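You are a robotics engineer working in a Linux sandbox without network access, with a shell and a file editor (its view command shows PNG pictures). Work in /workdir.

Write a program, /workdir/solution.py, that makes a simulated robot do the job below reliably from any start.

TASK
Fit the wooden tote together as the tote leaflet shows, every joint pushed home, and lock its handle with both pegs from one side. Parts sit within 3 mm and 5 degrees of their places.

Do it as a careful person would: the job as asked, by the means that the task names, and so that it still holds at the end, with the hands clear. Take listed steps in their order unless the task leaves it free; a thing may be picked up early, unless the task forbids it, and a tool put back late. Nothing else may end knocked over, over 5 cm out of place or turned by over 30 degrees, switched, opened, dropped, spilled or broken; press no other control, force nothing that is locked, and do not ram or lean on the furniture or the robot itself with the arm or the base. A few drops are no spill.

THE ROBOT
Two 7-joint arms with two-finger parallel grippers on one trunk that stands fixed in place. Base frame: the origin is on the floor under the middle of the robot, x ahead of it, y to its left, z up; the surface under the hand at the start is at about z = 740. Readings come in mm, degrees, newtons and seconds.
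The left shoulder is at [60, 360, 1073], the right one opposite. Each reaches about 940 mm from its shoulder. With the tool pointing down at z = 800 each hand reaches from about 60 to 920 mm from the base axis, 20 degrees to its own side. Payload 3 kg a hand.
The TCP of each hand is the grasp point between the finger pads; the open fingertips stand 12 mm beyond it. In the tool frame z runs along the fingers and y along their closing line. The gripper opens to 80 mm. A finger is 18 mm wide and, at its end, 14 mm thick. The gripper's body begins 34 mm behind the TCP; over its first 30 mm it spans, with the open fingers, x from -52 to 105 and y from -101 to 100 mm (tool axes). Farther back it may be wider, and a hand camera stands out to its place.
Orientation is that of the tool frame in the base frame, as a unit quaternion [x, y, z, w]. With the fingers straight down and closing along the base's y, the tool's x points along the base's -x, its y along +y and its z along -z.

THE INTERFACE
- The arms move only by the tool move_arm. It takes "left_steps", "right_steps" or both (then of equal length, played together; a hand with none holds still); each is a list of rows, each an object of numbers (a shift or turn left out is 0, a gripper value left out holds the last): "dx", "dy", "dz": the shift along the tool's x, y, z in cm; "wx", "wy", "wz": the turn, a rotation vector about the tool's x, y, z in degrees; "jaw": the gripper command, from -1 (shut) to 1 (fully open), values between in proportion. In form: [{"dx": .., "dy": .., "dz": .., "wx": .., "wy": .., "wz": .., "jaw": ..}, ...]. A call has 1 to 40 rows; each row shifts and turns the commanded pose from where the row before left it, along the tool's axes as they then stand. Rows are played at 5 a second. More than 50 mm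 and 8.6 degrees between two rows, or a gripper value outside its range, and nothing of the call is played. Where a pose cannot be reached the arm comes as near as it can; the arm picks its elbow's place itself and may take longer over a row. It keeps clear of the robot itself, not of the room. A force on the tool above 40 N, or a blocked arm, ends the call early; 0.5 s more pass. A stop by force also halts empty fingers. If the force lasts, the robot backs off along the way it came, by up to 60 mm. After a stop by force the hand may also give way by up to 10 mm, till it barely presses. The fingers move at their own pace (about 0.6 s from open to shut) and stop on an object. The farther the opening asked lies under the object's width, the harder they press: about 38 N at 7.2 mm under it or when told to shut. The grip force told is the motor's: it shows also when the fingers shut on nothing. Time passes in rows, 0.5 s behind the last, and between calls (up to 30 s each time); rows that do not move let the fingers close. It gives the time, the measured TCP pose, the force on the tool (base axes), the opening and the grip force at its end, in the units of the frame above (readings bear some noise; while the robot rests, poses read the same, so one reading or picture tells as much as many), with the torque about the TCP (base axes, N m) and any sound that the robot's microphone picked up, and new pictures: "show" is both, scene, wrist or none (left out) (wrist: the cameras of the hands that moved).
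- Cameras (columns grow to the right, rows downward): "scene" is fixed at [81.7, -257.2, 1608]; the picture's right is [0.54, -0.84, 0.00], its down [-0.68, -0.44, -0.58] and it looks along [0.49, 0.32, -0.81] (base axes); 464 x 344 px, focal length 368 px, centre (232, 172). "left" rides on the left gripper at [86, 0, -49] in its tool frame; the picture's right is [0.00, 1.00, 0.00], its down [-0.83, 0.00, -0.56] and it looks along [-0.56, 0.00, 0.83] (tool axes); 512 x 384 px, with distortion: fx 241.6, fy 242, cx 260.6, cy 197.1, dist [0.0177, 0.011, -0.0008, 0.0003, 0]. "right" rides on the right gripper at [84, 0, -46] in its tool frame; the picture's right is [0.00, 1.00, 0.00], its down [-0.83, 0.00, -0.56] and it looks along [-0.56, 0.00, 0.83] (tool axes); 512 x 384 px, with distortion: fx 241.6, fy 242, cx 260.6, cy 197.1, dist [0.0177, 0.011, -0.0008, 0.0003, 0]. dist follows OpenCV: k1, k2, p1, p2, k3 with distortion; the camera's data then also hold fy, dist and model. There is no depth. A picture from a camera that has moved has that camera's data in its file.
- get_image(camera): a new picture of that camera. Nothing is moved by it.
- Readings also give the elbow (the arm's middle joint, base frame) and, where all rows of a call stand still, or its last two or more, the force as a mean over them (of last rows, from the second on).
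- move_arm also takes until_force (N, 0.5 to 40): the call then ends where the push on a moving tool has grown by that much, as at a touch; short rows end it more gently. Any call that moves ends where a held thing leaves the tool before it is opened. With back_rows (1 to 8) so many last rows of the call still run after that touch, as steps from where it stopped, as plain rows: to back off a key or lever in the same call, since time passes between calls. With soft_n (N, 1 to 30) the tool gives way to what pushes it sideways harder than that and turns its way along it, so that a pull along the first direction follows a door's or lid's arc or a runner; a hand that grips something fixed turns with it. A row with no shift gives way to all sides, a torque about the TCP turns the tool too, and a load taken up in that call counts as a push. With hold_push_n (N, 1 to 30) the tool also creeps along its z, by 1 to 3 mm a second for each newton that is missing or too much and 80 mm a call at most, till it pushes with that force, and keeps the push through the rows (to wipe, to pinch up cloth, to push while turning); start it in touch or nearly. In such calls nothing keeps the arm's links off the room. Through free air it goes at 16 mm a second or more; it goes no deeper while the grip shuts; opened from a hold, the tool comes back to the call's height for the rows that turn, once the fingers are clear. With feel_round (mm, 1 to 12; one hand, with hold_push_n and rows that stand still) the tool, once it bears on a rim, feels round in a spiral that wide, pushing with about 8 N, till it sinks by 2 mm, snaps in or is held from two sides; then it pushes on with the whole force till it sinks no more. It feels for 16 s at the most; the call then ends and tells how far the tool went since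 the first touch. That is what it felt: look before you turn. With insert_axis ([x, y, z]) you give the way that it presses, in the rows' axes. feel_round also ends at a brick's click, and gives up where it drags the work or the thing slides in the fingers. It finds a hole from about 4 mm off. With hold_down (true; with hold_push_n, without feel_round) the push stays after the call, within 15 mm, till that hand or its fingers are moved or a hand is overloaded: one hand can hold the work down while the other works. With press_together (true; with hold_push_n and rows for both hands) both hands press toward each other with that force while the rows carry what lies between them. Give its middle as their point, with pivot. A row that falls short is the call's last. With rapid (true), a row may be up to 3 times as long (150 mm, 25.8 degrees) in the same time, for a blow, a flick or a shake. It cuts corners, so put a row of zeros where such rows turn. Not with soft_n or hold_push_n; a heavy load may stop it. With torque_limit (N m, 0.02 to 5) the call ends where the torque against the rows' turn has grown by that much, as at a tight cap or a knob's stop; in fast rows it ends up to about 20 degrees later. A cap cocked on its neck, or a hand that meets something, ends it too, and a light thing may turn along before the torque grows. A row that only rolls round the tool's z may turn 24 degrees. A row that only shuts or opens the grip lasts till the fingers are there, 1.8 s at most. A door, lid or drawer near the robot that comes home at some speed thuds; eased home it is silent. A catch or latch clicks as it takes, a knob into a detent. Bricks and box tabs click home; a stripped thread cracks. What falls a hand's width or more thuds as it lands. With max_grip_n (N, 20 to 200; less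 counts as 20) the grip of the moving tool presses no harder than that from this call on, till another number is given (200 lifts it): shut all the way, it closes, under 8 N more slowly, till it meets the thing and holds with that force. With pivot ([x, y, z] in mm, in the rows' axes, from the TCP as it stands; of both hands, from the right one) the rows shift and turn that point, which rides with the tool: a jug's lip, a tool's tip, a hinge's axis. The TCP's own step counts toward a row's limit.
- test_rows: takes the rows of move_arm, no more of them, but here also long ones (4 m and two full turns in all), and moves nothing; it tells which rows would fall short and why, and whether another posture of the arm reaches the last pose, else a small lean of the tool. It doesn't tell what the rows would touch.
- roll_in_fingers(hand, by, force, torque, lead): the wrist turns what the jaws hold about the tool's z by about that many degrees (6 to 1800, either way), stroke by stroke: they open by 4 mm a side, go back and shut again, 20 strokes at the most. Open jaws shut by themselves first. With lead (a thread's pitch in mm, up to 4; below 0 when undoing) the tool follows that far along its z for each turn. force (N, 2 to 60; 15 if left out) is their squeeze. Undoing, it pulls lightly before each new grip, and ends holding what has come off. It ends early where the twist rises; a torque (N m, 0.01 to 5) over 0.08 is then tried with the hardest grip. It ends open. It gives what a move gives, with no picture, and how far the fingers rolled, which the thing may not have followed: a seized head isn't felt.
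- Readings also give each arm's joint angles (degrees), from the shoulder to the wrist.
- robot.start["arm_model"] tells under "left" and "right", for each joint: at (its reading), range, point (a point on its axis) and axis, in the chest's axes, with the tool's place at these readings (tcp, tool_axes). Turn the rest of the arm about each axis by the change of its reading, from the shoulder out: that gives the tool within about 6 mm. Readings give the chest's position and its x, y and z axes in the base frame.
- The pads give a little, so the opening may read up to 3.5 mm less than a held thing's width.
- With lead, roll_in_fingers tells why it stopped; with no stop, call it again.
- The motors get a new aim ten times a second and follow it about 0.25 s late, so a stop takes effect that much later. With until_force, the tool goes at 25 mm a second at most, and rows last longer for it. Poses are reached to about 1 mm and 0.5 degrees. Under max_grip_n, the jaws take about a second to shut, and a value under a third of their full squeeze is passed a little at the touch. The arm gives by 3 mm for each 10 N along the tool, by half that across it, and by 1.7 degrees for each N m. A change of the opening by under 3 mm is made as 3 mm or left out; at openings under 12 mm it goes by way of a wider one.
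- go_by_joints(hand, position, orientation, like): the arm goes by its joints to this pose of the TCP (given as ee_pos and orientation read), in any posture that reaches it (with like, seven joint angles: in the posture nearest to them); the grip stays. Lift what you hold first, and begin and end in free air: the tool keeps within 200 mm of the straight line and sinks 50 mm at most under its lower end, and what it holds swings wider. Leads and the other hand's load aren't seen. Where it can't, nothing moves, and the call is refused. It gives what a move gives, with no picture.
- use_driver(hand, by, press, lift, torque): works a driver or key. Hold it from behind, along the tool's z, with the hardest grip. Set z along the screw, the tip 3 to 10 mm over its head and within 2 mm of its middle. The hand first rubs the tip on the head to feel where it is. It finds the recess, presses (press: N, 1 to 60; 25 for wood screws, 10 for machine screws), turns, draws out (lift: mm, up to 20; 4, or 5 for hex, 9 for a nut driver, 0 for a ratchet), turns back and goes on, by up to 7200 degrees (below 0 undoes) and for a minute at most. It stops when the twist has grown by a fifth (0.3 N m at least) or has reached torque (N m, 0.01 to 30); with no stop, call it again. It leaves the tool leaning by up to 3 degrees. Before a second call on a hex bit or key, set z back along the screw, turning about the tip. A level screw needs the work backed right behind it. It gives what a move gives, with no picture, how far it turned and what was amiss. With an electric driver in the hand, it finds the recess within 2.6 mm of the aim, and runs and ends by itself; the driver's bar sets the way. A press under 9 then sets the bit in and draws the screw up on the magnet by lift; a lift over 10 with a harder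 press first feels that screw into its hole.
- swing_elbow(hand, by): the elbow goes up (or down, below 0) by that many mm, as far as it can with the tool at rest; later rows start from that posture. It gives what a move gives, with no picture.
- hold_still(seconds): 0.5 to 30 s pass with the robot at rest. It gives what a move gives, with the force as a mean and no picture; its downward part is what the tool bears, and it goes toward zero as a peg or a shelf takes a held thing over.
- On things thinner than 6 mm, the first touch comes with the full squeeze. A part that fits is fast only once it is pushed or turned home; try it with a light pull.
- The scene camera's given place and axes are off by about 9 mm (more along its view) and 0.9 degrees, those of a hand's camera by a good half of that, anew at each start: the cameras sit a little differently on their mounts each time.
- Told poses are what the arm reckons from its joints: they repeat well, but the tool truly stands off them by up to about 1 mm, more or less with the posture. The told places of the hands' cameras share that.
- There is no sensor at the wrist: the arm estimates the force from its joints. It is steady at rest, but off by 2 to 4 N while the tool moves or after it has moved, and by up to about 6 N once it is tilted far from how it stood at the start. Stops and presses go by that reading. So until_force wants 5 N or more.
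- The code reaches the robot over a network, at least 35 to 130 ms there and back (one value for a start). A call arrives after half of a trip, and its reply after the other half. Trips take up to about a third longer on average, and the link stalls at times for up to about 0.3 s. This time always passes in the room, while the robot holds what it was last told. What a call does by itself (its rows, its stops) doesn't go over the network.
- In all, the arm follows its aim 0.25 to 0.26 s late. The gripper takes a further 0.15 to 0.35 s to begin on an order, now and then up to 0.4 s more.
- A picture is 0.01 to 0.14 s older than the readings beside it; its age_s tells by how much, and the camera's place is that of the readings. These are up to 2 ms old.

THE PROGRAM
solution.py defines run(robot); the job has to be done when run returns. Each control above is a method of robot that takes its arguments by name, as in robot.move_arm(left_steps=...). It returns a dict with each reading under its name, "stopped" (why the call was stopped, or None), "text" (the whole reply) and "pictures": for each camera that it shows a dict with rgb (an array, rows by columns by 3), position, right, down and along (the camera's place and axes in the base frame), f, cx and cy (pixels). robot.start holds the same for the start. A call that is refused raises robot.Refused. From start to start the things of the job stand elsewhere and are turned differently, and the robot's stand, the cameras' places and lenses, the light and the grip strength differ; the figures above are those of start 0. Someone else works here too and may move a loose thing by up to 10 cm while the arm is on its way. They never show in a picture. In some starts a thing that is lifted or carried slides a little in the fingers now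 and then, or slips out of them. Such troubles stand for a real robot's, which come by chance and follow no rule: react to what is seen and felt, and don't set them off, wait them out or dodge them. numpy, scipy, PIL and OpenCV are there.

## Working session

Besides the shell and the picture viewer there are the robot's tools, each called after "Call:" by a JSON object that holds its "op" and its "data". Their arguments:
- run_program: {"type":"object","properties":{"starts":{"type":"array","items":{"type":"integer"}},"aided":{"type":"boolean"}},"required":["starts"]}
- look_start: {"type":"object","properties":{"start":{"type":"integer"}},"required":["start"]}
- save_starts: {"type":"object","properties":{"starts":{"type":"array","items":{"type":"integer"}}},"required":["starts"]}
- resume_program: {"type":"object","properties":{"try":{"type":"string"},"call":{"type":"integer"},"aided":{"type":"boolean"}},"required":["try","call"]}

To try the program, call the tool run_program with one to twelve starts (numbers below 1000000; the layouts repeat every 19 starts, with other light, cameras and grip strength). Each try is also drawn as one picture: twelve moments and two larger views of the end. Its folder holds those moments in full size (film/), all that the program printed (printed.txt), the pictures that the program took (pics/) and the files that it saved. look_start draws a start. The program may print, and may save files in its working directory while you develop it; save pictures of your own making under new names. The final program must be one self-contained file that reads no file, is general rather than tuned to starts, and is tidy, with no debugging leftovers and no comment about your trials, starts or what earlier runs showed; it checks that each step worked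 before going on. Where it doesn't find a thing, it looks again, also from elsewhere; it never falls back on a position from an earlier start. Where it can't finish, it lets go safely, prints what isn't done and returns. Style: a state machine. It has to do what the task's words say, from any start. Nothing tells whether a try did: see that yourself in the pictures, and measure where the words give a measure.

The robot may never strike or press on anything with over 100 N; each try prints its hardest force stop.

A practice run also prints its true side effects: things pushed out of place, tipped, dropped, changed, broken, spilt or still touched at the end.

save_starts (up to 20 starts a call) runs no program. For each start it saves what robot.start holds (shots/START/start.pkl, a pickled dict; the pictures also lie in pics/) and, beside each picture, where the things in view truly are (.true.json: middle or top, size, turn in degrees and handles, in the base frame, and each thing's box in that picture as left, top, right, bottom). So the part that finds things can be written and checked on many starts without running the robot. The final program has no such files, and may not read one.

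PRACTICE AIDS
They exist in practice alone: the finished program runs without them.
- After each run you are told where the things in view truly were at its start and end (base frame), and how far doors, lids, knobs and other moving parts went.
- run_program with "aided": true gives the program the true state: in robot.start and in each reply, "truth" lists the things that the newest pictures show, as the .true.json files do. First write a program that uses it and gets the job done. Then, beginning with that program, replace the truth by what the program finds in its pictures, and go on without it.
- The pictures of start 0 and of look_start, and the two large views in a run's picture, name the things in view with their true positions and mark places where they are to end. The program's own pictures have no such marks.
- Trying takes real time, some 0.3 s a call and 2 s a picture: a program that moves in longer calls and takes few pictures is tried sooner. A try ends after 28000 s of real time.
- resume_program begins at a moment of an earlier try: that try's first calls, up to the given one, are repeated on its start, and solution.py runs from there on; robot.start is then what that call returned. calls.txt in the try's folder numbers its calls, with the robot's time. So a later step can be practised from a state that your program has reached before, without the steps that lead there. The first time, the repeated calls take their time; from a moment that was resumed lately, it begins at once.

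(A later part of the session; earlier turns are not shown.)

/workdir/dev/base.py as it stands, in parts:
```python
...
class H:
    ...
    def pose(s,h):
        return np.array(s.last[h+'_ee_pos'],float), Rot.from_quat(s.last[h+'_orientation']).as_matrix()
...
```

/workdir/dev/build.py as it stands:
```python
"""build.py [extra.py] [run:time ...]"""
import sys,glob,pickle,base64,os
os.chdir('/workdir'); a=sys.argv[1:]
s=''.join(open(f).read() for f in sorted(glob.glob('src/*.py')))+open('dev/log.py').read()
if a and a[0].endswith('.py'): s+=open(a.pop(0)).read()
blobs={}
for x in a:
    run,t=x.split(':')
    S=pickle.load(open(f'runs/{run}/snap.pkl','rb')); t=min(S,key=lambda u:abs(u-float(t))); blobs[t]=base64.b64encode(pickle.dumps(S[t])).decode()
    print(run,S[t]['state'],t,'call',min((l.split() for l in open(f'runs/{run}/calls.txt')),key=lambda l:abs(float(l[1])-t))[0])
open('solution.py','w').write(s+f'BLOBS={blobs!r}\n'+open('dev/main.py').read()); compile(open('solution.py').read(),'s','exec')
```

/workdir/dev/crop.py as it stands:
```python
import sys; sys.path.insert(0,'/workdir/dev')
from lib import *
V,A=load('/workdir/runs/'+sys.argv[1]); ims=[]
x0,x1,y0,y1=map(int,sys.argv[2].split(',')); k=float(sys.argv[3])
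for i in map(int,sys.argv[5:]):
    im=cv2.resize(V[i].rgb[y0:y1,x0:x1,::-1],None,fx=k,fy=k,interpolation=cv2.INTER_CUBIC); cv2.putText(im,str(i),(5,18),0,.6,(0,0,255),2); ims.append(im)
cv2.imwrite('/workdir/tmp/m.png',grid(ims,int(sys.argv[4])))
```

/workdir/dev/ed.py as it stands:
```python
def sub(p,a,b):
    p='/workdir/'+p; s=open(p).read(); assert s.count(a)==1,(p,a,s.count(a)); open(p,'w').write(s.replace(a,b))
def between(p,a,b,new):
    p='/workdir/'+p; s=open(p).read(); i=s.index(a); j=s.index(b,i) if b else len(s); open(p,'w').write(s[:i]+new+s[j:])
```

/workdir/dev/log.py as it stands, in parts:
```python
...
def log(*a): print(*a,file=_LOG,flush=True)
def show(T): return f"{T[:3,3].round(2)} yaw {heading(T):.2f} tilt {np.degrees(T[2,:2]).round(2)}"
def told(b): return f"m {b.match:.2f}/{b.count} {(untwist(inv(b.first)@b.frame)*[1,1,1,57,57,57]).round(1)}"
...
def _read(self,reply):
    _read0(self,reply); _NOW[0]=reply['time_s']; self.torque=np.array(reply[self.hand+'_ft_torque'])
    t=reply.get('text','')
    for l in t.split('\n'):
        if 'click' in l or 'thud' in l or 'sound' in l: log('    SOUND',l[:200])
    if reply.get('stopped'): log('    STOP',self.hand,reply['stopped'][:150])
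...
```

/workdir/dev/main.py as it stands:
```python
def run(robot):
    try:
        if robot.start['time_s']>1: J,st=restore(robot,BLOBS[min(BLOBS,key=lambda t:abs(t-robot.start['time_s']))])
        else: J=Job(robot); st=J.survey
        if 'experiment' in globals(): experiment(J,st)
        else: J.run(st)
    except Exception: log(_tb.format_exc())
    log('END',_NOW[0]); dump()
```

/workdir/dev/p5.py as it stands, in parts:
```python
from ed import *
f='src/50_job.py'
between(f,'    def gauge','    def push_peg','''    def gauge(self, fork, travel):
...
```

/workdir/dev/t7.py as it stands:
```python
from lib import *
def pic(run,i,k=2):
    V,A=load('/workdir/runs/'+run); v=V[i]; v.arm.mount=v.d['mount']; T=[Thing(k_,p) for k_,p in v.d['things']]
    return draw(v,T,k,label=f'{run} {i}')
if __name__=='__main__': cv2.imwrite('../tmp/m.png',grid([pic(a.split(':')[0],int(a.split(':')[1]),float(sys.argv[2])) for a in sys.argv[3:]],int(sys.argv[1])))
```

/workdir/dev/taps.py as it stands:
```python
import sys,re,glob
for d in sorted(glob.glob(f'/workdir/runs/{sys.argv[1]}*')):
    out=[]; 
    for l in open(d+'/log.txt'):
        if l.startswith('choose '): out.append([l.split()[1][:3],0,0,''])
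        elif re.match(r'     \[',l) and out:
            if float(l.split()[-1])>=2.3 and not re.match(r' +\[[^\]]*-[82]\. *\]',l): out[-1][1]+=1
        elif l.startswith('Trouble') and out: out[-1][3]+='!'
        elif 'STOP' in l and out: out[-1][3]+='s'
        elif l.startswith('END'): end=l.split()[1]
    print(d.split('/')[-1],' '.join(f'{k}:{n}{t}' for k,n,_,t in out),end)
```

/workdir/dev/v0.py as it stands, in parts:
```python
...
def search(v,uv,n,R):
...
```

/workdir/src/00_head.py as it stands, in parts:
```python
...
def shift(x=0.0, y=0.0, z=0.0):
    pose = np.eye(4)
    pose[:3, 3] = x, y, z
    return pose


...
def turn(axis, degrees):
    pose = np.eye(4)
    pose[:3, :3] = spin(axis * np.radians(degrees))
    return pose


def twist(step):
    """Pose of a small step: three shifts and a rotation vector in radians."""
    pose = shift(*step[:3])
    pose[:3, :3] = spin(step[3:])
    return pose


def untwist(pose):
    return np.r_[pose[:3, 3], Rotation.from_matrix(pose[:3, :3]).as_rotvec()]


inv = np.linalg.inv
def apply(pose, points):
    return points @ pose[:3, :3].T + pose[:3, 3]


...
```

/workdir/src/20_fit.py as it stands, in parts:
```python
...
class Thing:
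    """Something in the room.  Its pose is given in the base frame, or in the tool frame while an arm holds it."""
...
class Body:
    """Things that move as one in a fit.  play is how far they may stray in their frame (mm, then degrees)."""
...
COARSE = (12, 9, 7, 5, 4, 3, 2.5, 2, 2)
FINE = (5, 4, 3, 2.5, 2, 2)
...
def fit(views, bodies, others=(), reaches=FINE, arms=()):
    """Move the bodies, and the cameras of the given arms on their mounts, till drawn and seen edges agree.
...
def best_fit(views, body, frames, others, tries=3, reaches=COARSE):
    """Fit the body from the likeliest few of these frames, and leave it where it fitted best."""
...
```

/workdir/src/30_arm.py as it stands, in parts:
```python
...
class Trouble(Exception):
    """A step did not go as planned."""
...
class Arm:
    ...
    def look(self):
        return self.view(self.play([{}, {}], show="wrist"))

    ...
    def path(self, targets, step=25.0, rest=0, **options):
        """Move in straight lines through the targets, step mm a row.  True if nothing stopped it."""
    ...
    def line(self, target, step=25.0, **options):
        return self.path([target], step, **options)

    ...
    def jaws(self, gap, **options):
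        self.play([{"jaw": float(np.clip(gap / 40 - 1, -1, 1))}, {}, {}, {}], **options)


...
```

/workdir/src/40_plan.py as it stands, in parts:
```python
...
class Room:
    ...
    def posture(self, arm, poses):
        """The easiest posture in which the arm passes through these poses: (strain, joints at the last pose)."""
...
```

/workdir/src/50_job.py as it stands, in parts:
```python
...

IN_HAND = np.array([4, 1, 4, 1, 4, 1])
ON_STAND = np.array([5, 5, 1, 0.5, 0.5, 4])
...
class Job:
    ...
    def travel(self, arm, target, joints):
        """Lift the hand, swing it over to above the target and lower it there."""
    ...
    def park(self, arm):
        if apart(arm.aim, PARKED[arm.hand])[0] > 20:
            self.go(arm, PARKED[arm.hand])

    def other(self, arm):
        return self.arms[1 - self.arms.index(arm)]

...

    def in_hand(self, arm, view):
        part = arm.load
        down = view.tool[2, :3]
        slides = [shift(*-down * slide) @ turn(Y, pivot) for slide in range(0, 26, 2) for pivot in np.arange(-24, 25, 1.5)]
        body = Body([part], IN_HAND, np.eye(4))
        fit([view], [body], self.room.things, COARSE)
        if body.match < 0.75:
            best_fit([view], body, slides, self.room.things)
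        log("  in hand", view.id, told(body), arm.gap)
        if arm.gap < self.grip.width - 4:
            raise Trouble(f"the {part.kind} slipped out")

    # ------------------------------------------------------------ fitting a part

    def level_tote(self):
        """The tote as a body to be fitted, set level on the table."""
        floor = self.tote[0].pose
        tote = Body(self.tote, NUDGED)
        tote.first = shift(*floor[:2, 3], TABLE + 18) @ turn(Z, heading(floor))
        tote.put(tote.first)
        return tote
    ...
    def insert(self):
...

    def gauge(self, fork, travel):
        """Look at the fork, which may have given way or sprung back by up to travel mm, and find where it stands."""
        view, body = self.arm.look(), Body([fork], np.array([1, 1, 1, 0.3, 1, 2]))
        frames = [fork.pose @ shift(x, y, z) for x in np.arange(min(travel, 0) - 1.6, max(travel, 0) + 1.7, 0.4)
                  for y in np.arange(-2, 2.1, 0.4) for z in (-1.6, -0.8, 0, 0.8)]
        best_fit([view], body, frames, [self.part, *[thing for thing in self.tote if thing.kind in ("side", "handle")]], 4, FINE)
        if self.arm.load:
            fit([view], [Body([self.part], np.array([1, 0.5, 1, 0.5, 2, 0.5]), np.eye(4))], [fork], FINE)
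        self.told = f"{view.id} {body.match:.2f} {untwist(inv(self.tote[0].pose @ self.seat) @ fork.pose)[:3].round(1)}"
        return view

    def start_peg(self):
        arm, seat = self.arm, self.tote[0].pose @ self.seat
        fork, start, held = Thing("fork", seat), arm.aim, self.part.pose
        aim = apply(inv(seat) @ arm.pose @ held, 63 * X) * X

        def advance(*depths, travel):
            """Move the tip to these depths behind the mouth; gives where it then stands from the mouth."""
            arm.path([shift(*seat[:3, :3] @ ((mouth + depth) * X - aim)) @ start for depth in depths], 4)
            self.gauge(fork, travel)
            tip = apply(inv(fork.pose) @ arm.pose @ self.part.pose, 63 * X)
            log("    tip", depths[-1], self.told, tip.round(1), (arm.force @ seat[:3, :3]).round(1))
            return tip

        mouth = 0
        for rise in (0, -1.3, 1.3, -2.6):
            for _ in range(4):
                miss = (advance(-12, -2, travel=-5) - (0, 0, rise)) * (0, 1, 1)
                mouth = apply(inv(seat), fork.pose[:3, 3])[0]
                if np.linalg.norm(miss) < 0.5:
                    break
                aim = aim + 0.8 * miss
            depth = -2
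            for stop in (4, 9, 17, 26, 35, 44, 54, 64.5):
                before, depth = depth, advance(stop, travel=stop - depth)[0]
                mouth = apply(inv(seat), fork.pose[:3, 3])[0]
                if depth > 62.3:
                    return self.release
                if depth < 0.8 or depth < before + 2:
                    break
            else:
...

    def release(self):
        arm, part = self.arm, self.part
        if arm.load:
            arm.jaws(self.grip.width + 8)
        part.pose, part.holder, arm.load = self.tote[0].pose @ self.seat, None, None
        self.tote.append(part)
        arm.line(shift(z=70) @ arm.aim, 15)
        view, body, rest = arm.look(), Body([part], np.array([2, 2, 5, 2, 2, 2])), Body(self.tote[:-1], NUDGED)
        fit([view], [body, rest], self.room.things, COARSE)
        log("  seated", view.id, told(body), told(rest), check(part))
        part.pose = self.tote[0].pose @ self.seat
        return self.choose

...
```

```bash
cd /workdir/dev; python t7.py 3 0.8 034_start30:36 034_start30:44 034_start30:52 034_start30:53 034_start30:54 034_start30:39; grep -n "choose side" -A60 ../runs/034_start32/log.txt | cut -c1-130 | sed -n '36,60p'; grep -h "choose divider" ../runs/034*/log.txt | cut -c15-70 | tr '\n' ';'
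```

```text
94-     [ 0.   2.2 24.3] [-0.92  1.82 27.31] [ 1.9 -1.   5.1] [ 0.07 -0.09 -0.03] 5.4
95-     [ 0.   1.4 24.3] [-0.66  1.65 27.41] [ 0.2 -0.5  5.1] [ 0.04 -0.01 -0.19] 5.5
96-     [ 1.6  1.8 24.3] [ 0.45  1.52 27.61] [-0.2 -0.6  5.5] [ 0.12 -0.01  0.02] 5.9
97-     [-1.6  1.8 24.3] [-2.5   2.15 27.21] [ 0.  -0.9  4.3] [ 0.18 -0.06  0.24] 5.0
98-     [ 0.8  2.2 24.3] [ 0.05  2.12 27.51] [-1.5 -1.2  4.7] [ 0.22 -0.06 -0.  ] 5.4
99-     [-0.8  1.4 24.3] [-1.83  1.71 27.51] [0.6 1.3 5.2] [ 0.34  0.04 -0.04] 5.7
100-     [ 2.4  1.8 24.3] [ 1.25  1.92 27.8 ] [-1.4 -1.1  5.1] [ 0.    0.09 -0.01] 5.9
101-     [-2.4  1.8 24.3] [-3.    1.86 27.11] [-0.  -0.2  4.5] [ 0.19 -0.22 -0.24] 4.9
102-Trouble: the side did not go in
103-== recover t=225.0 real=255
104-== bring t=227.2 real=258
105-== align t=230.9 real=264
106-  in hand 27 m 0.92/105 [-0.1 -0.1  0.   0.1  0.  -0. ] 11.8
107-  tote m 0.29/328 [ 0.2  0.1 -0.4  0.5 -0.   0. ] true-est [0.8 0.9 0.4]
108-Trouble: the tote is not where it was
109-== recover t=231.9 real=266
110-== bring t=234.2 real=269
111-== align t=236.9 real=273
112-  in hand 28 m 0.94/105 [ 0. -0.  0.  0. -0.  0.] 11.8
113-  tote m 0.21/299 [-0.3  0.5 -0.  -0.1  0.1  0.4] true-est [1.3 0.7 0. ]
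114-Trouble: the tote is not where it was
115-== recover t=237.9 real=276
116-== bring t=240.2 real=278
117-== align t=242.9 real=282
118-  in hand 29 m 0.93/105 [ 0.1  0.  -0.   0.   0.  -0. ] 11.8
 left 7.0 ((30, 0, 49), 0, 40, 0, 0) 14; left 5.1 ((26, 0, 49), 0, 45, 0, 0) 10; left 7.1 ((62, 0, 49), 0, 10, 0, 0) 23; left 6.8 ((62, 0, 49), 0, 10, 0, 0) 23; left 7.1 ((62, 0, 49), 0, 10, 0, 0) 23; left 5.2 ((26, 0, 49), 0, 45, 0, 0) 10; left 7.0 ((30, 0, 49), 0, 40, 0, 0) 14; left 5.0 ((26, 0, 49), 0, 45, 0, 0) 10; left 7.1 ((30, 0, 49), 0, 40, 0, 0) 14; left 5.1 ((26, 0, 49), 0, 45, 0, 0) 10; left 7.0 ((30, 0, 49), 0, 40, 0, 0) 14; left 5.6 ((30, 0, 49), 0, 40, 0, 0) 14; left 6.9 ((30, 0, 49), 0, 40, 0, 0) 14; left 7.4 ((-30, 0, 49), 180, 40, 0, 0) 14; left 7.1 ((62, 0, 49), 0, 10, 0, 0) 23; left 5.3 ((30, 0, 49), 0, 40, 0, 0) 14; left 7.0 ((30, 0, 49), 0, 40, 0, 0) 14; left 7.7 ((-30, 0, 49), 180, 40, 0, 0) 14; left 7.0 ((36, 0, 49), 0, 35, 0, 0) 23; left 6.9 ((36, 0, 49), 0, 35, 0, 0) 23; left 7.0 ((-62, 0, 49), 180, 10, 0, 0) 23; left 7.0 ((30, 0, 49), 0, 40, 0, 0) 14; left 5.1 ((26, 0, 49), 0, 45, 0, 0) 10;
```

View /workdir/tmp/m.png

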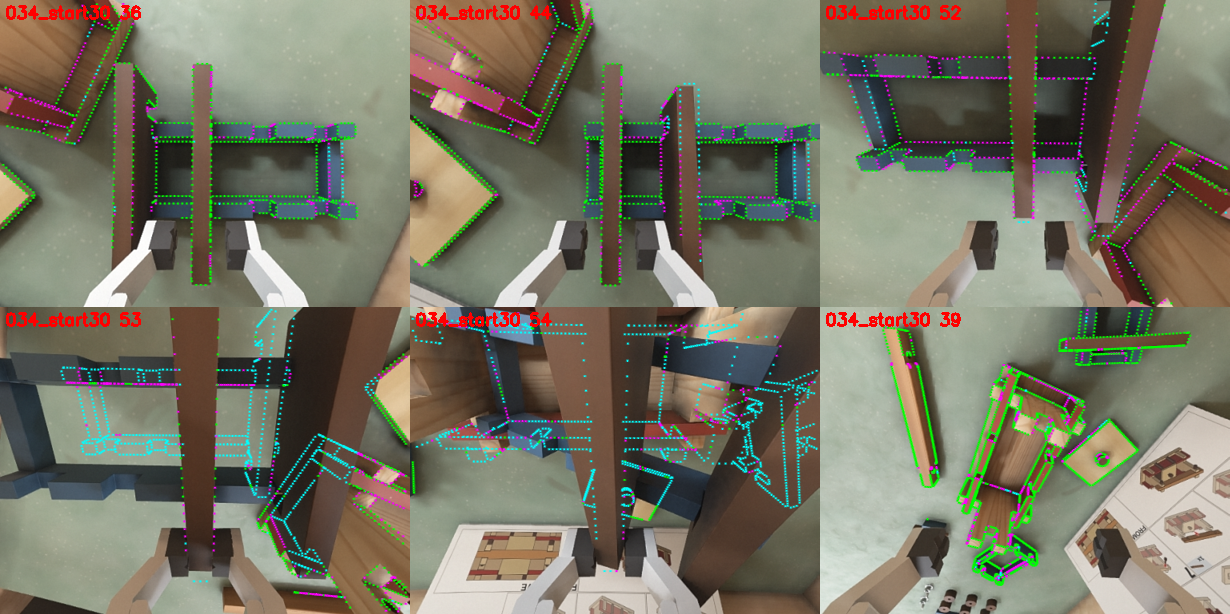

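```bash
cd /workdir; cat > dev/e13.py <<'EOF'
def experiment(J,st):
    arm, part, grip = J.arm, J.part, J.grip
    J.park(J.other(arm)); arm.jaws(grip.opening)
    _, joints = J.room.posture(arm, [shift(z=up) @ part.pose @ grip.onset for up in (0, 90)])
    J.travel(arm, shift(z=90) @ part.pose @ grip.onset, joints)
    arm.line(shift(z=35) @ part.pose @ grip.onset)
    fit([arm.look()], [Body([part], ON_STAND)], J.room.things, COARSE)
    arm.line(part.pose @ grip.onset, 10, until_force=12); arm.look()
    arm.jaws(0); arm.look(); log(arm.joints, show(arm.pose))
    for k in range(8):
        arm.line(shift(z=6) @ arm.aim, 10); arm.look(); log(k, show(arm.pose), arm.gap, arm.force, arm.joints, [(t['centre'],t.get('tilt')) for t in _TRUE['now'] if 'divider' in t['name'] or 'long' in t['name']])
EOF
python dev/build.py dev/e13.py 034_start30:236.1; grep "choose divider" -A7 runs/019_start11/log.txt | cut -c1-140
```

```text
034_start30 fetch 236.1 call 168
choose divider left 7.9 ((26, 0, 49), 0, 45, 0, 0)
== fetch t=223.3 real=222
  see divider 33 m 1.00/114 [ 0.2  0.4  0.   0.4  0.1 -0.4] true-est [-0.1 -0.2  0.1]
  see divider 34 m 0.99/304 [-0.1  0.5  0.   0.8  0.1  0.1] true-est [-0.  -0.4  0. ]
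  gap 11.7 [-0.3 -2.1  0.3]
    STOP left stopped in row 1 (left hand): the held thing left the tool; the commanded pose is now the measured one
Trouble: the divider stuck as it was lifted
END 245.3
```

Call:
{"op": "resume_program", "data": {"try": "runs/034_start30", "call": 168, "aided": true}}

```text
start 30: the program ran to its end; ended at 269 s after 28 calls; force stops 0; side effects: none; picture: runs/035_start30/film.png
truly, at the start (base frame, mm): tote floor middle [624.0, 83.0, 749.0], turned -89.0 degrees; tote end middle [609.0, 436.0, 819.0], turned 26.0 degrees; tote side middle [700.0, -224.0, 788.0], turned -112.0 degrees; tote divider middle [654.0, 343.0, 788.0], turned 26.0 degrees; locking peg middle [519.0, -197.0, 760.0], turned 97.0 degrees; tote end middle [631.0, 389.0, 819.0], turned 26.0 degrees; tote side middle [748.0, -243.0, 788.0], turned -112.0 degrees; tote divider middle [676.0, 298.0, 788.0], turned 26.0 degrees; locking peg middle [525.0, -246.0, 760.0], turned 97.0 degrees; tote lid middle [774.0, 142.0, 756.0], turned -17.0 degrees; tote handle middle [444.0, 66.0, 755.0], turned -70.0 degrees; peg rest middle [525.0, -221.0, 750.0], turned -83.0 degrees; tote leaflet middle [952.0, 74.0, 873.0], turned -90.0 degrees; long board stand middle [642.0, 367.0, 758.0], turned -64.0 degrees; wing nut middle [559.0, -480.0, 752.0], turned 110.0 degrees; round spacer middle [632.0, -485.0, 750.0], turned 90.0 degrees
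truly, at the end (base frame, mm): tote floor middle [623.0, 84.0, 749.0], turned -88.0 degrees; tote end middle [626.0, -16.0, 817.0], turned 2.0 degrees; tote side middle [673.0, 85.0, 786.0], turned -88.0 degrees; tote divider middle [659.0, 345.0, 788.0], turned 26.0 degrees; locking peg middle [519.0, -197.0, 760.0], turned 97.0 degrees; tote end middle [620.0, 183.0, 817.0], turned 2.0 degrees; tote side middle [573.0, 82.0, 786.0], turned -88.0 degrees; tote divider middle [676.0, 298.0, 788.0], turned 26.0 degrees; locking peg middle [525.0, -246.0, 760.0], turned 97.0 degrees; tote lid middle [774.0, 142.0, 756.0], turned -17.0 degrees; tote handle middle [444.0, 66.0, 755.0], turned -70.0 degrees; long board stand middle [642.0, 367.0, 758.0], turned -64.0 degrees; tote leaflet middle [952.0, 74.0, 873.0], turned -90.0 degrees
```

```bash
cd /workdir; cat runs/035_start30/log.txt | cut -c1-260; cd dev; python crop.py 035_start30 100,420,0,384 0.8 5 1 2 3 4 5 6 7 8 9 10
```

```text
[-4.6 54.5  1.3 72.1 11.2 86.5 18.5] [686.5 357.9 808.3] yaw -153.71 tilt [32.98  0.61]
0 [686.2 358.  814.3] yaw -153.71 tilt [32.99  0.62] 11.8 [ 1.   0.9 -1.6] [-4.6 53.9  1.3 72.5 11.1 86.9 18.6] [([654.0, 343.0, 794.0], 0), ([676.0, 298.0, 788.0], 0), ([642.0, 367.0, 758.0], 0)]
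1 [687.  357.5 820. ] yaw -153.68 tilt [32.97  0.65] 11.8 [ 0.2 -0.4 -0.4] [-4.6 53.4  1.3 72.3 11.2 87.5 18.8] [([655.0, 342.0, 800.0], 0), ([676.0, 298.0, 788.0], 0), ([642.0, 367.0, 758.0], 0)]
2 [687.  357.6 825.8] yaw -153.67 tilt [32.97  0.66] 11.8 [ 0.6  0.2 -1. ] [-4.6 52.9  1.3 72.5 11.2 87.9 18.9] [([654.0, 342.0, 806.0], 0), ([676.0, 298.0, 788.0], 0), ([642.0, 367.0, 758.0], 0)]
3 [686.9 357.3 832. ] yaw -153.68 tilt [32.96  0.64] 11.8 [ 1.2 -0.4 -1. ] [-4.6 52.3  1.3 72.6 11.2 88.3 18.9] [([654.0, 342.0, 812.0], 0), ([676.0, 298.0, 788.0], 0), ([642.0, 367.0, 758.0], 0)]
    STOP left stopped in row 1 (left hand): the held thing left the tool; the commanded pose is now the measured one
4 [686.8 357.5 838.1] yaw -153.69 tilt [32.99  0.63] 0.0 [ 1.5 -0.8 -0.3] [-4.6 51.7  1.3 72.6 11.2 88.8 19. ] [([659.0, 345.0, 788.0], 0), ([676.0, 298.0, 788.0], 0), ([642.0, 367.0, 758.0], 0)]
5 [686.6 357.5 843.9] yaw -153.67 tilt [33.    0.65] 0.0 [ 0.9 -0.3 -0.7] [-4.7 51.2  1.4 72.7 11.2 89.3 19.1] [([659.0, 345.0, 788.0], 0), ([676.0, 298.0, 788.0], 0), ([642.0, 367.0, 758.0], 0)]
6 [686.6 357.6 849.9] yaw -153.69 tilt [33.    0.63] 0.0 [ 0.7 -0.3 -1. ] [-4.7 50.6  1.4 72.8 11.2 89.8 19.2] [([659.0, 345.0, 788.0], 0), ([676.0, 298.0, 788.0], 0), ([642.0, 367.0, 758.0], 0)]
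7 [686.5 357.3 855.9] yaw -153.68 tilt [32.99  0.64] 0.0 [ 0.8 -1.1  0.1] [-4.7 50.1  1.4 72.8 11.2 90.3 19.3] [([659.0, 345.0, 788.0], 0), ([676.0, 298.0, 788.0], 0), ([642.0, 367.0, 758.0], 0)]
END 268.7
```

View /workdir/tmp/m.png

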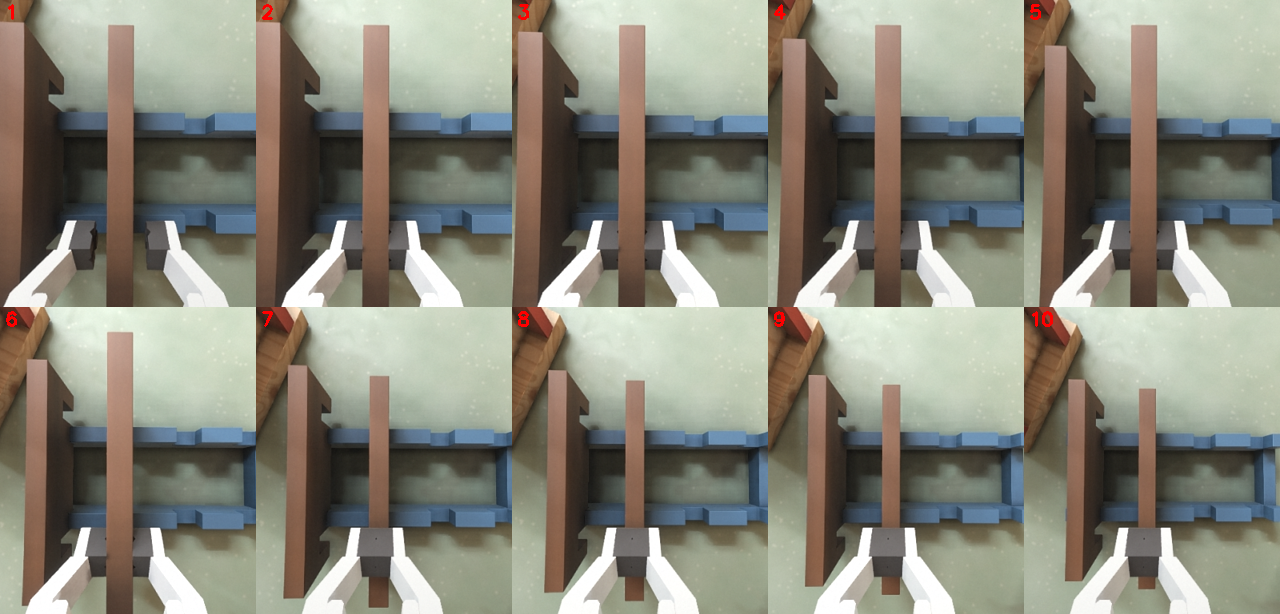

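```bash
cd /workdir; cat > /tmp/e.py <<'EOF'
import sys; sys.path.insert(0,'/workdir/dev')
from ed import *
J='src/50_job.py'
between(J,'''    def gauge(self, fork, travel):''','''    def release(self):''','''    def gauge(self, fork, travel):
        """Look at the fork, which may have given way or sprung back by up to travel mm, and find where it stands."""
        view, body = self.arm.look(), Body([fork], np.array([1, 1, 1, 0.3, 1, 2]))
        frames = [fork.pose @ shift(x, y, z) for x in np.arange(min(travel, 0) - 1.6, max(travel, 0) + 1.7, 0.4)
                  for y in np.arange(-2, 2.1, 0.4) for z in (-1.6, -0.8, 0, 0.8)]
        best_fit([view], body, frames, [self.part, *[thing for thing in self.tote if thing.kind in ("side", "handle")]], 4, FINE)
        self.told = f"{view.id} {body.match:.2f} {untwist(inv(self.tote[0].pose @ self.seat) @ fork.pose)[:3].round(1)}"
        return view

    def start_peg(self):
        arm, peg, seat = self.arm, self.part, self.tote[0].pose @ self.seat
        fork, start = Thing("fork", seat), arm.aim
        aim, mouth, depth = apply(inv(seat) @ arm.pose @ peg.pose, 63 * X) * X, 0, -2

        def advance(*stops):
            """Move the tip to these depths behind the mouth; gives where it then stands from the mouth."""
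            nonlocal mouth, depth
            arm.path([shift(*seat[:3, :3] @ ((mouth + stop) * X - aim)) @ start for stop in stops], 4)
            view = self.gauge(fork, stops[-1] - depth if stops[-1] > depth + 2 else -4)
            play = (1, 0.5, 1, 0.5, 2, 0.5) if stops[-1] < 0 else (1, 0, 0, 0, 0, 0)
            fit([view], [Body([peg], np.array(play), np.eye(4))], [fork], FINE)
            tip = apply(inv(fork.pose) @ arm.pose @ peg.pose, 63 * X)
            mouth, depth = apply(inv(seat), fork.pose[:3, 3])[0], tip[0]
            log("    tip", round(stops[-1], 1), self.told, tip.round(1), (arm.force @ seat[:3, :3]).round(1), arm.gap, arm.squeeze)
            return tip

        def push(*stops):
            """Go on through these depths as long as the peg follows.  True if it did."""
            for stop in stops:
                before = depth
                if stop > depth + 1.5 and advance(stop)[0] < min(stop - 4.5 * (stop > 5), max(before + 2, 0.8)):
                    return False
                if depth < stop - 4.5:
                    return False
            return True

        for rise in (0, -1.3, 1.3, -2.6):
            for _ in range(4):
                miss = (advance(-12, -2) - (0, 0, rise)) * (0, 1, 1)
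                if np.linalg.norm(miss) < 0.5:
                    break
                aim = aim + 0.8 * miss
            if push(4, 9):
                break
        else:
            raise Trouble("the peg does not go in")
        arm.jaws(17.2)
        centre = aim
        for sway in [(0, 0), (0, 1), (0, -1), (1, 0), (-1, 0)]:
            aim = centre + (0, *sway)
            if push(17, 26, 35, 44, 51, 58, 64.5) and (depth > 62 or advance(65)[0] > 61.5):
                return self.release
            log("    PEG BLOCKED", depth)
            advance(max(depth - 6, 6))
        arm.line(shift(*seat[:3, :3] @ (-12 * X - centre)) @ start, 4)
        arm.jaws(0)
        raise Trouble("the peg does not go home")

''')
between(J,'''    def in_hand(self, arm, view):''','''    # ------------------------------------------------------------ fitting a part''','''    def in_hand(self, arm, view):
        """Find how the part lies between the pads: it can slide and pivot on them, but hardly leave their plane."""
        part = arm.load
        body = Body([part], IN_HAND[part.kind == "lid"], part.pose @ self.grip.tool)
        x, _, z, _, pivot, _ = untwist(body.frame)
        body.first = flat = twist(np.array([x, 0, z, 0, pivot, 0]))
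        fit([view], [body], self.room.things, COARSE)
        if body.match < 0.75:
            down = view.tool[2, :3] * (-1, 0, -1)
            slides = [shift(*down * slide) @ flat @ turn(Y, pivot) for slide in range(0, 26, 2) for pivot in np.arange(-24, 25, 1.5)]
            best_fit([view], body, slides, self.room.things)
        body.first = np.eye(4)
        log("  in hand", view.id, told(body), arm.gap)
        if arm.gap < self.grip.width - 4:
            raise Trouble(f"the {part.kind} slipped out")

''')
sub(J,"IN_HAND = np.array([4, 1, 4, 1, 4, 1])","IN_HAND = np.array([(4, 0.5, 4, 0.1, 4, 0.3), (4, 0.5, 4, 0.5, 4, 3)])")
sub('dev/log.py',"self.torque=np.array","self.squeeze=reply[self.hand+'_gripper_force']; self.torque=np.array")
EOF
python /tmp/e.py; for s in 25 27 22; do grep -m1 "== start_peg" runs/034_start$s/log.txt; done; python dev/build.py $(for s in 25 27 22; do echo 034_start$s:$(grep -m1 "== start_peg" runs/034_start$s/log.txt | sed 's/.*t=\([0-9.]*\).*/\1/'); done); grep -h "in hand" runs/034*/log.txt | awk '{gsub(/[][]/," "); if ($6>3||$6<-3||$8>3||$8<-3||$10>3||$10<-3) print}' | head -20
```

```text
== start_peg t=443.9 real=469
== start_peg t=492.8 real=509
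== start_peg t=476.6 real=485
034_start25 start_peg 443.9 call 318
034_start27 start_peg 492.8 call 334
034_start22 start_peg 476.6 call 323
  in hand 37 m 0.98/93  -4.6  0.6  0.2 -1.   0.4 -0.2  11.8
  in hand 22 m 0.87/88  -1.8 -0.3  5.8 -0.   4.2  0.2  11.8
  in hand 107 m 0.44/80   5.2  0.6 13.3  0.4 26.4 -1.5  16.8
  in hand 109 m 0.48/20  -2.   0.3  2.6  0.  24.   0.1  16.6
  in hand 51 m 0.60/160    2.6  -0.2   0.4   0.7 -10.8  -0.   20.8
  in hand 65 m 0.95/80   0.   0.1  0.3  0.  -4.2  0.1  17.0
  in hand 100 m 0.71/78  -1.7  0.3  9.7  0.1 -2.5 -0.5  17.0
  in hand 103 m 0.62/85  -1.8  0.   6.4 -0.   0.7  0.1  17.0
  in hand 104 m 0.58/81   -0.3   0.3  -5.   -0.  -21.8   0.1  17.0
  in hand 21 m 0.87/310  -0.1  0.  -0.8  0.3 -5.4  0.   60.0
  in hand 116 m 0.61/79    6.9  -0.1  -4.2   0.1 -11.9   0.3  16.8
  in hand 117 m 0.81/79    0.9   0.1  -2.3  -0.2 -24.7  -0.2  17.0
  in hand 118 m 0.85/55    0.6  -0.   -5.7  -0.1 -23.5   0.2  17.0
  in hand 117 m 0.88/78   0.2  0.   0.7  0.   3.5 -0.   16.3
  in hand 53 m 1.00/47  -1.7 -0.2  5.4 -0.1  4.8  0.   11.8
  in hand 54 m 0.69/47  -5.3 -0.5  1.  -0.4  5.7  1.9  14.4
```

Call:
{"op": "resume_program", "data": {"try": "runs/034_start25", "call": 318, "aided": true}}

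```text
start 25: the program ran to its end; ended at 488 s after 39 calls; force stops 0; side effects: tote peg2 is still touched; picture: runs/036_start25/film.png
truly, at the start (base frame, mm): tote floor middle [584.0, 42.0, 749.0], turned 123.0 degrees; tote end middle [582.0, 455.0, 819.0], turned 0.0 degrees; tote side middle [668.0, -197.0, 788.0], turned -86.0 degrees; tote divider middle [582.0, 351.0, 788.0], turned 0.0 degrees; locking peg middle [498.0, -183.0, 760.0], turned 103.0 degrees; tote end middle [582.0, 403.0, 819.0], turned 0.0 degrees; tote side middle [720.0, -194.0, 788.0], turned -86.0 degrees; tote divider middle [583.0, 301.0, 788.0], turned 0.0 degrees; locking peg middle [510.0, -231.0, 760.0], turned 103.0 degrees; tote lid middle [779.0, 177.0, 756.0], turned 2.0 degrees; tote handle middle [790.0, -91.0, 755.0], turned -91.0 degrees; long board stand middle [582.0, 378.0, 758.0], turned -90.0 degrees; peg rest middle [507.0, -207.0, 750.0], turned -77.0 degrees; wing nut middle [559.0, -430.0, 752.0], turned 110.0 degrees; round spacer middle [632.0, -435.0, 750.0], turned 90.0 degrees; tote leaflet middle [941.0, 110.0, 873.0], turned -90.0 degrees
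truly, at the end (base frame, mm): tote floor middle [570.0, 36.0, 749.0], turned 130.0 degrees; tote end middle [635.0, -40.0, 817.0], turned -140.0 degrees; tote side middle [532.0, 4.0, 786.0], turned -50.0 degrees; tote divider middle [546.0, 65.0, 786.0], turned 40.0 degrees; locking peg middle [499.0, -181.0, 760.0], turned 103.0 degrees; tote end middle [507.0, 113.0, 817.0], turned -140.0 degrees; tote side middle [609.0, 68.0, 786.0], turned -50.0 degrees; tote divider middle [595.0, 7.0, 786.0], turned 40.0 degrees; locking peg middle [592.0, 172.0, 922.0], turned -58.0 degrees; tote lid middle [569.0, 37.0, 825.0], turned -50.0 degrees; tote handle middle [571.0, 36.0, 878.0], turned 130.0 degrees; long board stand middle [582.0, 378.0, 758.0], turned -90.0 degrees; tote leaflet middle [941.0, 110.0, 873.0], turned -90.0 degrees; short board stand middle [693.0, -196.0, 758.0], turned 4.0 degrees; wing nut middle [559.0, -430.0, 752.0], turned 110.0 degrees; peg rest middle [507.0, -205.0, 750.0], turned -77.0 degrees
```

Call:
{"op": "resume_program", "data": {"try": "runs/034_start27", "call": 334, "aided": true}}

```text
start 27: the program ran to its end; ended at 547 s after 42 calls; force stops 0; side effects: tote peg1 is still touched; picture: runs/037_start27/film.png
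truly, at the start (base frame, mm): tote floor middle [600.0, 164.0, 749.0], turned 47.0 degrees; tote end middle [646.0, 514.0, 819.0], turned -19.0 degrees; tote side middle [696.0, -153.0, 788.0], turned -91.0 degrees; tote divider middle [612.0, 416.0, 788.0], turned -19.0 degrees; locking peg middle [519.0, -82.0, 760.0], turned 72.0 degrees; tote end middle [629.0, 465.0, 819.0], turned -19.0 degrees; tote side middle [748.0, -154.0, 788.0], turned -91.0 degrees; tote divider middle [595.0, 369.0, 788.0], turned -19.0 degrees; locking peg middle [504.0, -128.0, 760.0], turned 72.0 degrees; tote lid middle [805.0, 346.0, 756.0], turned -5.0 degrees; tote handle middle [818.0, -38.0, 755.0], turned -89.0 degrees; wing nut middle [609.0, -430.0, 752.0], turned 110.0 degrees; round spacer middle [682.0, -435.0, 750.0], turned 90.0 degrees; short board stand middle [722.0, -153.0, 758.0], turned -1.0 degrees; long board stand middle [620.0, 441.0, 758.0], turned -109.0 degrees; round spacer middle [752.0, -435.0, 750.0], turned 90.0 degrees
truly, at the end (base frame, mm): tote floor middle [600.0, 165.0, 749.0], turned 47.0 degrees; tote end middle [669.0, 238.0, 817.0], turned 137.0 degrees; tote side middle [564.0, 200.0, 786.0], turned -133.0 degrees; tote divider middle [574.0, 138.0, 786.0], turned -43.0 degrees; locking peg middle [520.0, -81.0, 850.0], turned 71.0 degrees; tote end middle [531.0, 92.0, 817.0], turned -43.0 degrees; tote side middle [636.0, 131.0, 786.0], turned -133.0 degrees; tote divider middle [626.0, 193.0, 786.0], turned 137.0 degrees; locking peg middle [574.0, 51.0, 874.0], turned -136.0 degrees; tote lid middle [600.0, 165.0, 824.0], turned 46.0 degrees; tote handle middle [600.0, 165.0, 878.0], turned -133.0 degrees; peg rest middle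 [515.0, -105.0, 750.0], turned -109.0 degrees; short board stand middle [722.0, -153.0, 758.0], turned -1.0 degrees; wing nut middle [609.0, -430.0, 752.0], turned 110.0 degrees; round spacer middle [682.0, -435.0, 750.0], turned 90.0 degrees
```

```bash
cd /workdir; for d in runs/036* runs/037*; do echo "# $d"; grep -E "tip|BLOCK|Troub|LOST|STOP|Error" $d/log.txt | cut -c5-110 | head -30; done
```

```text
# runs/036_start25
tip -2 0 1.00 [ 1.8 -1.1  0.5] [-4.5  1.3 -1.3] [ 0.3 -0.7  0.4] 16.8 35.1
tip -2 1 0.86 [ 1.8 -1.2  0.5] [-1.9  0.5  0.8] [0.2 0.1 0.9] 16.8 35.0
tip -2 2 0.80 [ 1.6 -1.1  0.5] [-1.8 -0.2  0.4] [0.6 0.9 0.8] 16.8 34.8
tip 4 3 0.93 [ 1.  -1.1  0.3] [ 4.5 -0.4 -0.4] [-0.3 -0.5 -1.5] 16.8 34.7
tip 9 4 0.97 [ 1.2 -0.9  0.6] [ 9.  -0.2 -0.4] [-0.4 -0.6 -0.4] 16.8 35.0
tip 17 5 0.97 [ 8.4 -0.5  1. ] [ 8.8 -0.2  0.1] [-2.5  0.6  1.5] 16.6 34.0
PEG BLOCKED 8.836429885567448
tip 6 6 0.97 [ 5.7 -0.7  0.6] [ 8.7 -0.3 -0. ] [ 2.1  0.1 -0.7] 16.6 34.2
tip 17 7 0.94 [12.8 -0.5  0.8] [ 8.5 -0.5 -0.1] [-3.   0.7  0.7] 16.6 35.1
PEG BLOCKED 8.5360614000584
tip 6 8 0.97 [10.5 -0.6  0.8] [ 8.3 -0.4 -0.2] [ 2.6 -0.4  2.1] 16.6 33.8
tip 17 9 0.97 [17.5 -1.   1.4] [ 8.1 -0.6 -0.1] [-2.2  0.4  0. ] 16.6 34.2
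PEG BLOCKED 8.079247662868163
tip 6 10 0.94 [14.9 -0.7  0.7] [ 8.5 -0.6 -0.1] [ 0.5 -0.1 -1.9] 16.6 34.2
tip 17 11 0.97 [22.1 -1.7  1.4] [ 8.8 -0.8  0.1] [-2.5 -0.2  1.1] 16.6 34.1
PEG BLOCKED 8.83244297273859
tip 6 12 0.97 [19.3 -2.1  0.5] [ 8.6 -0.8 -0.1] [1.5 0.3 1. ] 16.6 34.3
tip 17 13 0.99 [25.8 -0.6  1.3] [ 8.7 -1.1 -0.2] [-2.8  0.2  1.1] 16.6 34.1
PEG BLOCKED 8.701134409605885
tip 6 14 1.00 [23.6  0.5  0.7] [ 8.7 -1.2 -0.3] [ 1.7 -0.4 -0.5] 16.6 34.8
ble: the peg does not go home
raise ValueError("Input must be 1- or 2-d.")
eError: Input must be 1- or 2-d.
# runs/037_start27
tip -2 0 0.97 [ 0.5 -0.   0.1] [-2.5 -0.1  0.5] [-0.2  0.4  1.4] 17.0 28.9
tip 4 1 0.95 [4. 0. 1.] [-0.4 -0.1  0.2] [-2.2  0.3  0. ] 17.0 27.8
tip -2 2 0.94 [ 2.5  0.1 -0.1] [-0.7 -0.4  0.4] [ 0.  -0.8 -0. ] 17.0 27.7
tip -2 3 0.97 [ 2.4  0.1 -0.1] [-2.8  0.3 -1.1] [-0.2  0.2  0.4] 17.0 28.0
tip 4 4 0.91 [2.6 0.1 0.5] [ 3.3 -0.1 -1.7] [ 1.  -0.2 -2. ] 17.0 27.7
tip 9 5 0.83 [ 2.9 -0.   0.5] [ 8.  -0.1 -1.6] [-1.8  0.1 -1.6] 17.0 28.2
tip 17 6 0.93 [3.4 0.2 0.4] [15.7  0.1 -1.2] [-1.9 -0.5 -0.1] 17.6 1.9
tip 26 7 0.80 [3.7 0.1 0.4] [25.4 -0.1 -1.5] [-1.6  0.4  0.1] 17.6 1.3
tip 35 8 0.96 [ 2.7  0.1 -0.7] [35.8  0.3 -0.9] [-0.4 -0.8 -0.6] 17.0 0.1
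tip 44 9 0.82 [ 2.9  0.4 -0.5] [44.3  0.2 -0.9] [-0.1 -0.6  0.5] 17.0 0.0
tip 51 10 0.73 [ 2.4  0.3 -0.4] [51.9  0.2 -1. ] [-0.2  0.4 -0.1] 17.0 0.0
tip 58 11 0.79 [ 2.8  0.3 -0.1] [58.4  0.  -0.3] [-0.4 -0.7  0.5] 17.0 0.0
tip 64.5 12 0.64 [ 3.1  0.4 -0. ] [65.   0.4 -0.6] [-1.1 -0.6 -0.4] 17.0 0.0
raise ValueError("Input must be 1- or 2-d.")
eError: Input must be 1- or 2-d.
```

```bash
cd /workdir/dev; python crop.py 036_start25 170,350,60,384 1.4 5 3 4 5 6 7; grep -B12 "Input must" ../runs/036_start25/log.txt | grep -A1 solution | tail -6 | cut -c1-150
```

```text
--
  File "solution.py", line 1059, in in_hand
    fit([view], [body], self.room.things, COARSE)
--
  File "solution.py", line 392, in fit
    spread = np.linalg.inv(normal + np.diag(play ** -2))
```

View /workdir/tmp/m.png

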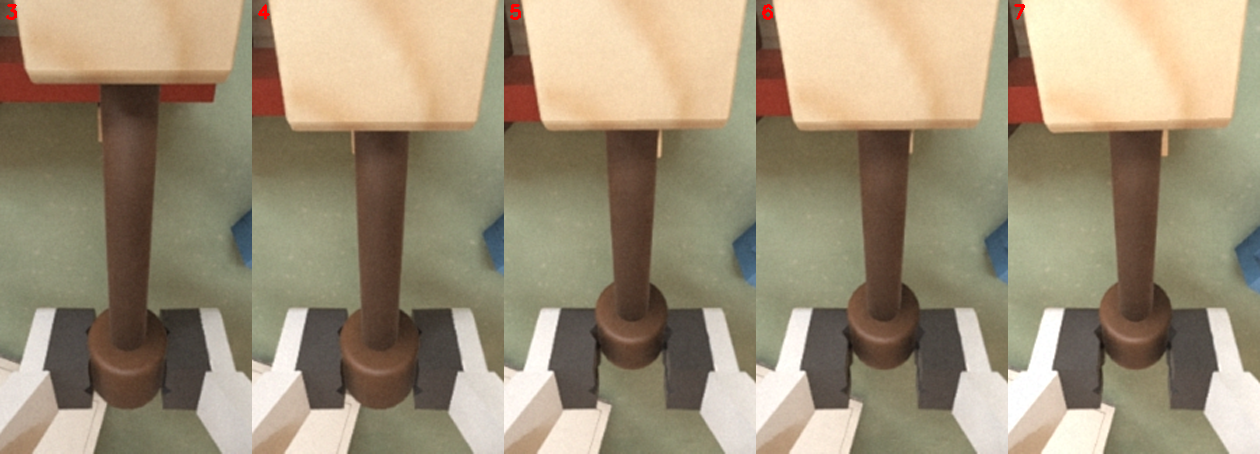

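```bash
cd /workdir; cat > dev/seated.py <<'EOF'
import sys,re,glob,numpy as np,collections
np.set_printoptions(precision=1,suppress=True,linewidth=200)
D=collections.defaultdict(list); taps=collections.defaultdict(list)
for d in sorted(glob.glob(f'/workdir/runs/{sys.argv[1]}*')):
    for l in open(d+'/log.txt'):
        if l.startswith('choose'): k=l.split()[1]
        if 'seated' in l:
            m=re.search(r'm ([\d.]+)/(\d+) \[(.*?)\]',l); D[k].append([float(m[1])*10,int(m[2]),*map(float,m[3].split())])
for k,v in D.items():
    v=np.array(v); print(k,len(v),'min',v.min(0),'max',v.max(0))
EOF
python dev/seated.py 034; python dev/taps.py 034 | cut -c1-150; grep -c "NOT FREE" runs/034*/log.txt | tr '\n' ' '
```

```text
end 24 min [  7.8 308.   -1.1  -1.4  -0.8  -0.4  -0.1  -0.3] max [  9.4 318.    0.9   0.9   0.2   0.3   0.2   0.4]
side 22 min [  9.2 142.   -1.   -1.1  -2.4  -0.2  -0.4  -0.3] max [  9.9 239.    1.3   1.1   0.4   1.3   0.7   0.4]
divider 20 min [ 9.3 71.  -1.  -1.1 -1.8 -1.  -0.5 -0.1] max [ 10.  143.    1.2   1.4   0.5   0.4   0.8   0.4]
lid 10 min [  8.4 197.   -0.6  -1.1   0.1  -0.7  -1.2  -0.3] max [  9.1 201.    0.5   0.7   0.9   0.3   1.1   0.4]
handle 10 min [  8.8 181.   -2.8  -0.3  -0.4  -0.1  -0.6  -0. ] max [  9.8 258.    0.4   0.7   1.8   2.4   0.8   0.3]
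peg 11 min [ 4.4 24.  -2.7 -1.4 -3.   0.  -0.5 -0.9] max [10.  29.   2.5  1.3  0.7  0.   1.4  1. ]
034_start19 end:0 end:0 sid:0 sid:0 div:0 div:0 lid:0 han:0 peg:0 peg:0 557.5
034_start22 end:0 end:0 sid:2 sid:0 div:0 div:0 lid:1 han:0 peg:0!!!!!! 586.7
034_start23 end:3 end:0 sid:0 sid:0 div:1 div:0 lid:1 han:0 peg:0 peg:0!!!!!! 645.4
034_start24 end:3 end:0 sid:0 sid:1 div:0 div:0 lid:0 han:1 peg:0 peg:0 593.6
034_start25 end:0 end:2 sid:0 sid:1 div:0 div:0 lid:0 han:1 peg:0!!!! 565.1
034_start26 end:2 end:18! sid:0 sid:0 div:0 div:0 lid:0 han:0 peg:0 peg:0 590.4
034_start27 end:0 end:0 sid:2 sid:3 div:0 div:0 lid:0 han:0 peg:0!!!!!! 600.4
034_start28 end:0 end:29!! sid:0 sid:0 div:0 div:0 lid:0 han:0 peg:0 peg:0!!!! 713.1
034_start29 end:0 end:0 sid:2 sid:2 div:0 div:1 lid:0 han:0 peg:0 peg:0!!!!!! 625.4
034_start30 end:0 end:0 sid:2 sid:7 div:0s! div:0s! div:0!s!s!s! 386.4
034_start31 end:0 end:1 sid:0 sid:1 div:0 div:0 lid:0 han:0 peg:0 peg:0 539.2
034_start32 end:4 end:1 sid:23!!!!!! 256.6
runs/034_start19/log.txt:0 runs/034_start22/log.txt:0 runs/034_start23/log.txt:0 runs/034_start24/log.txt:0 runs/034_start25/log.txt:0 runs/034_start26/log.txt:0 runs/034_start27/log.txt:1 runs/034_start28/log.txt:0 runs/034_start29/log.txt:0 runs/034_start30/log.txt:2 runs/034_start31/log.txt:0 runs/034_start32/log.txt:0 
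```

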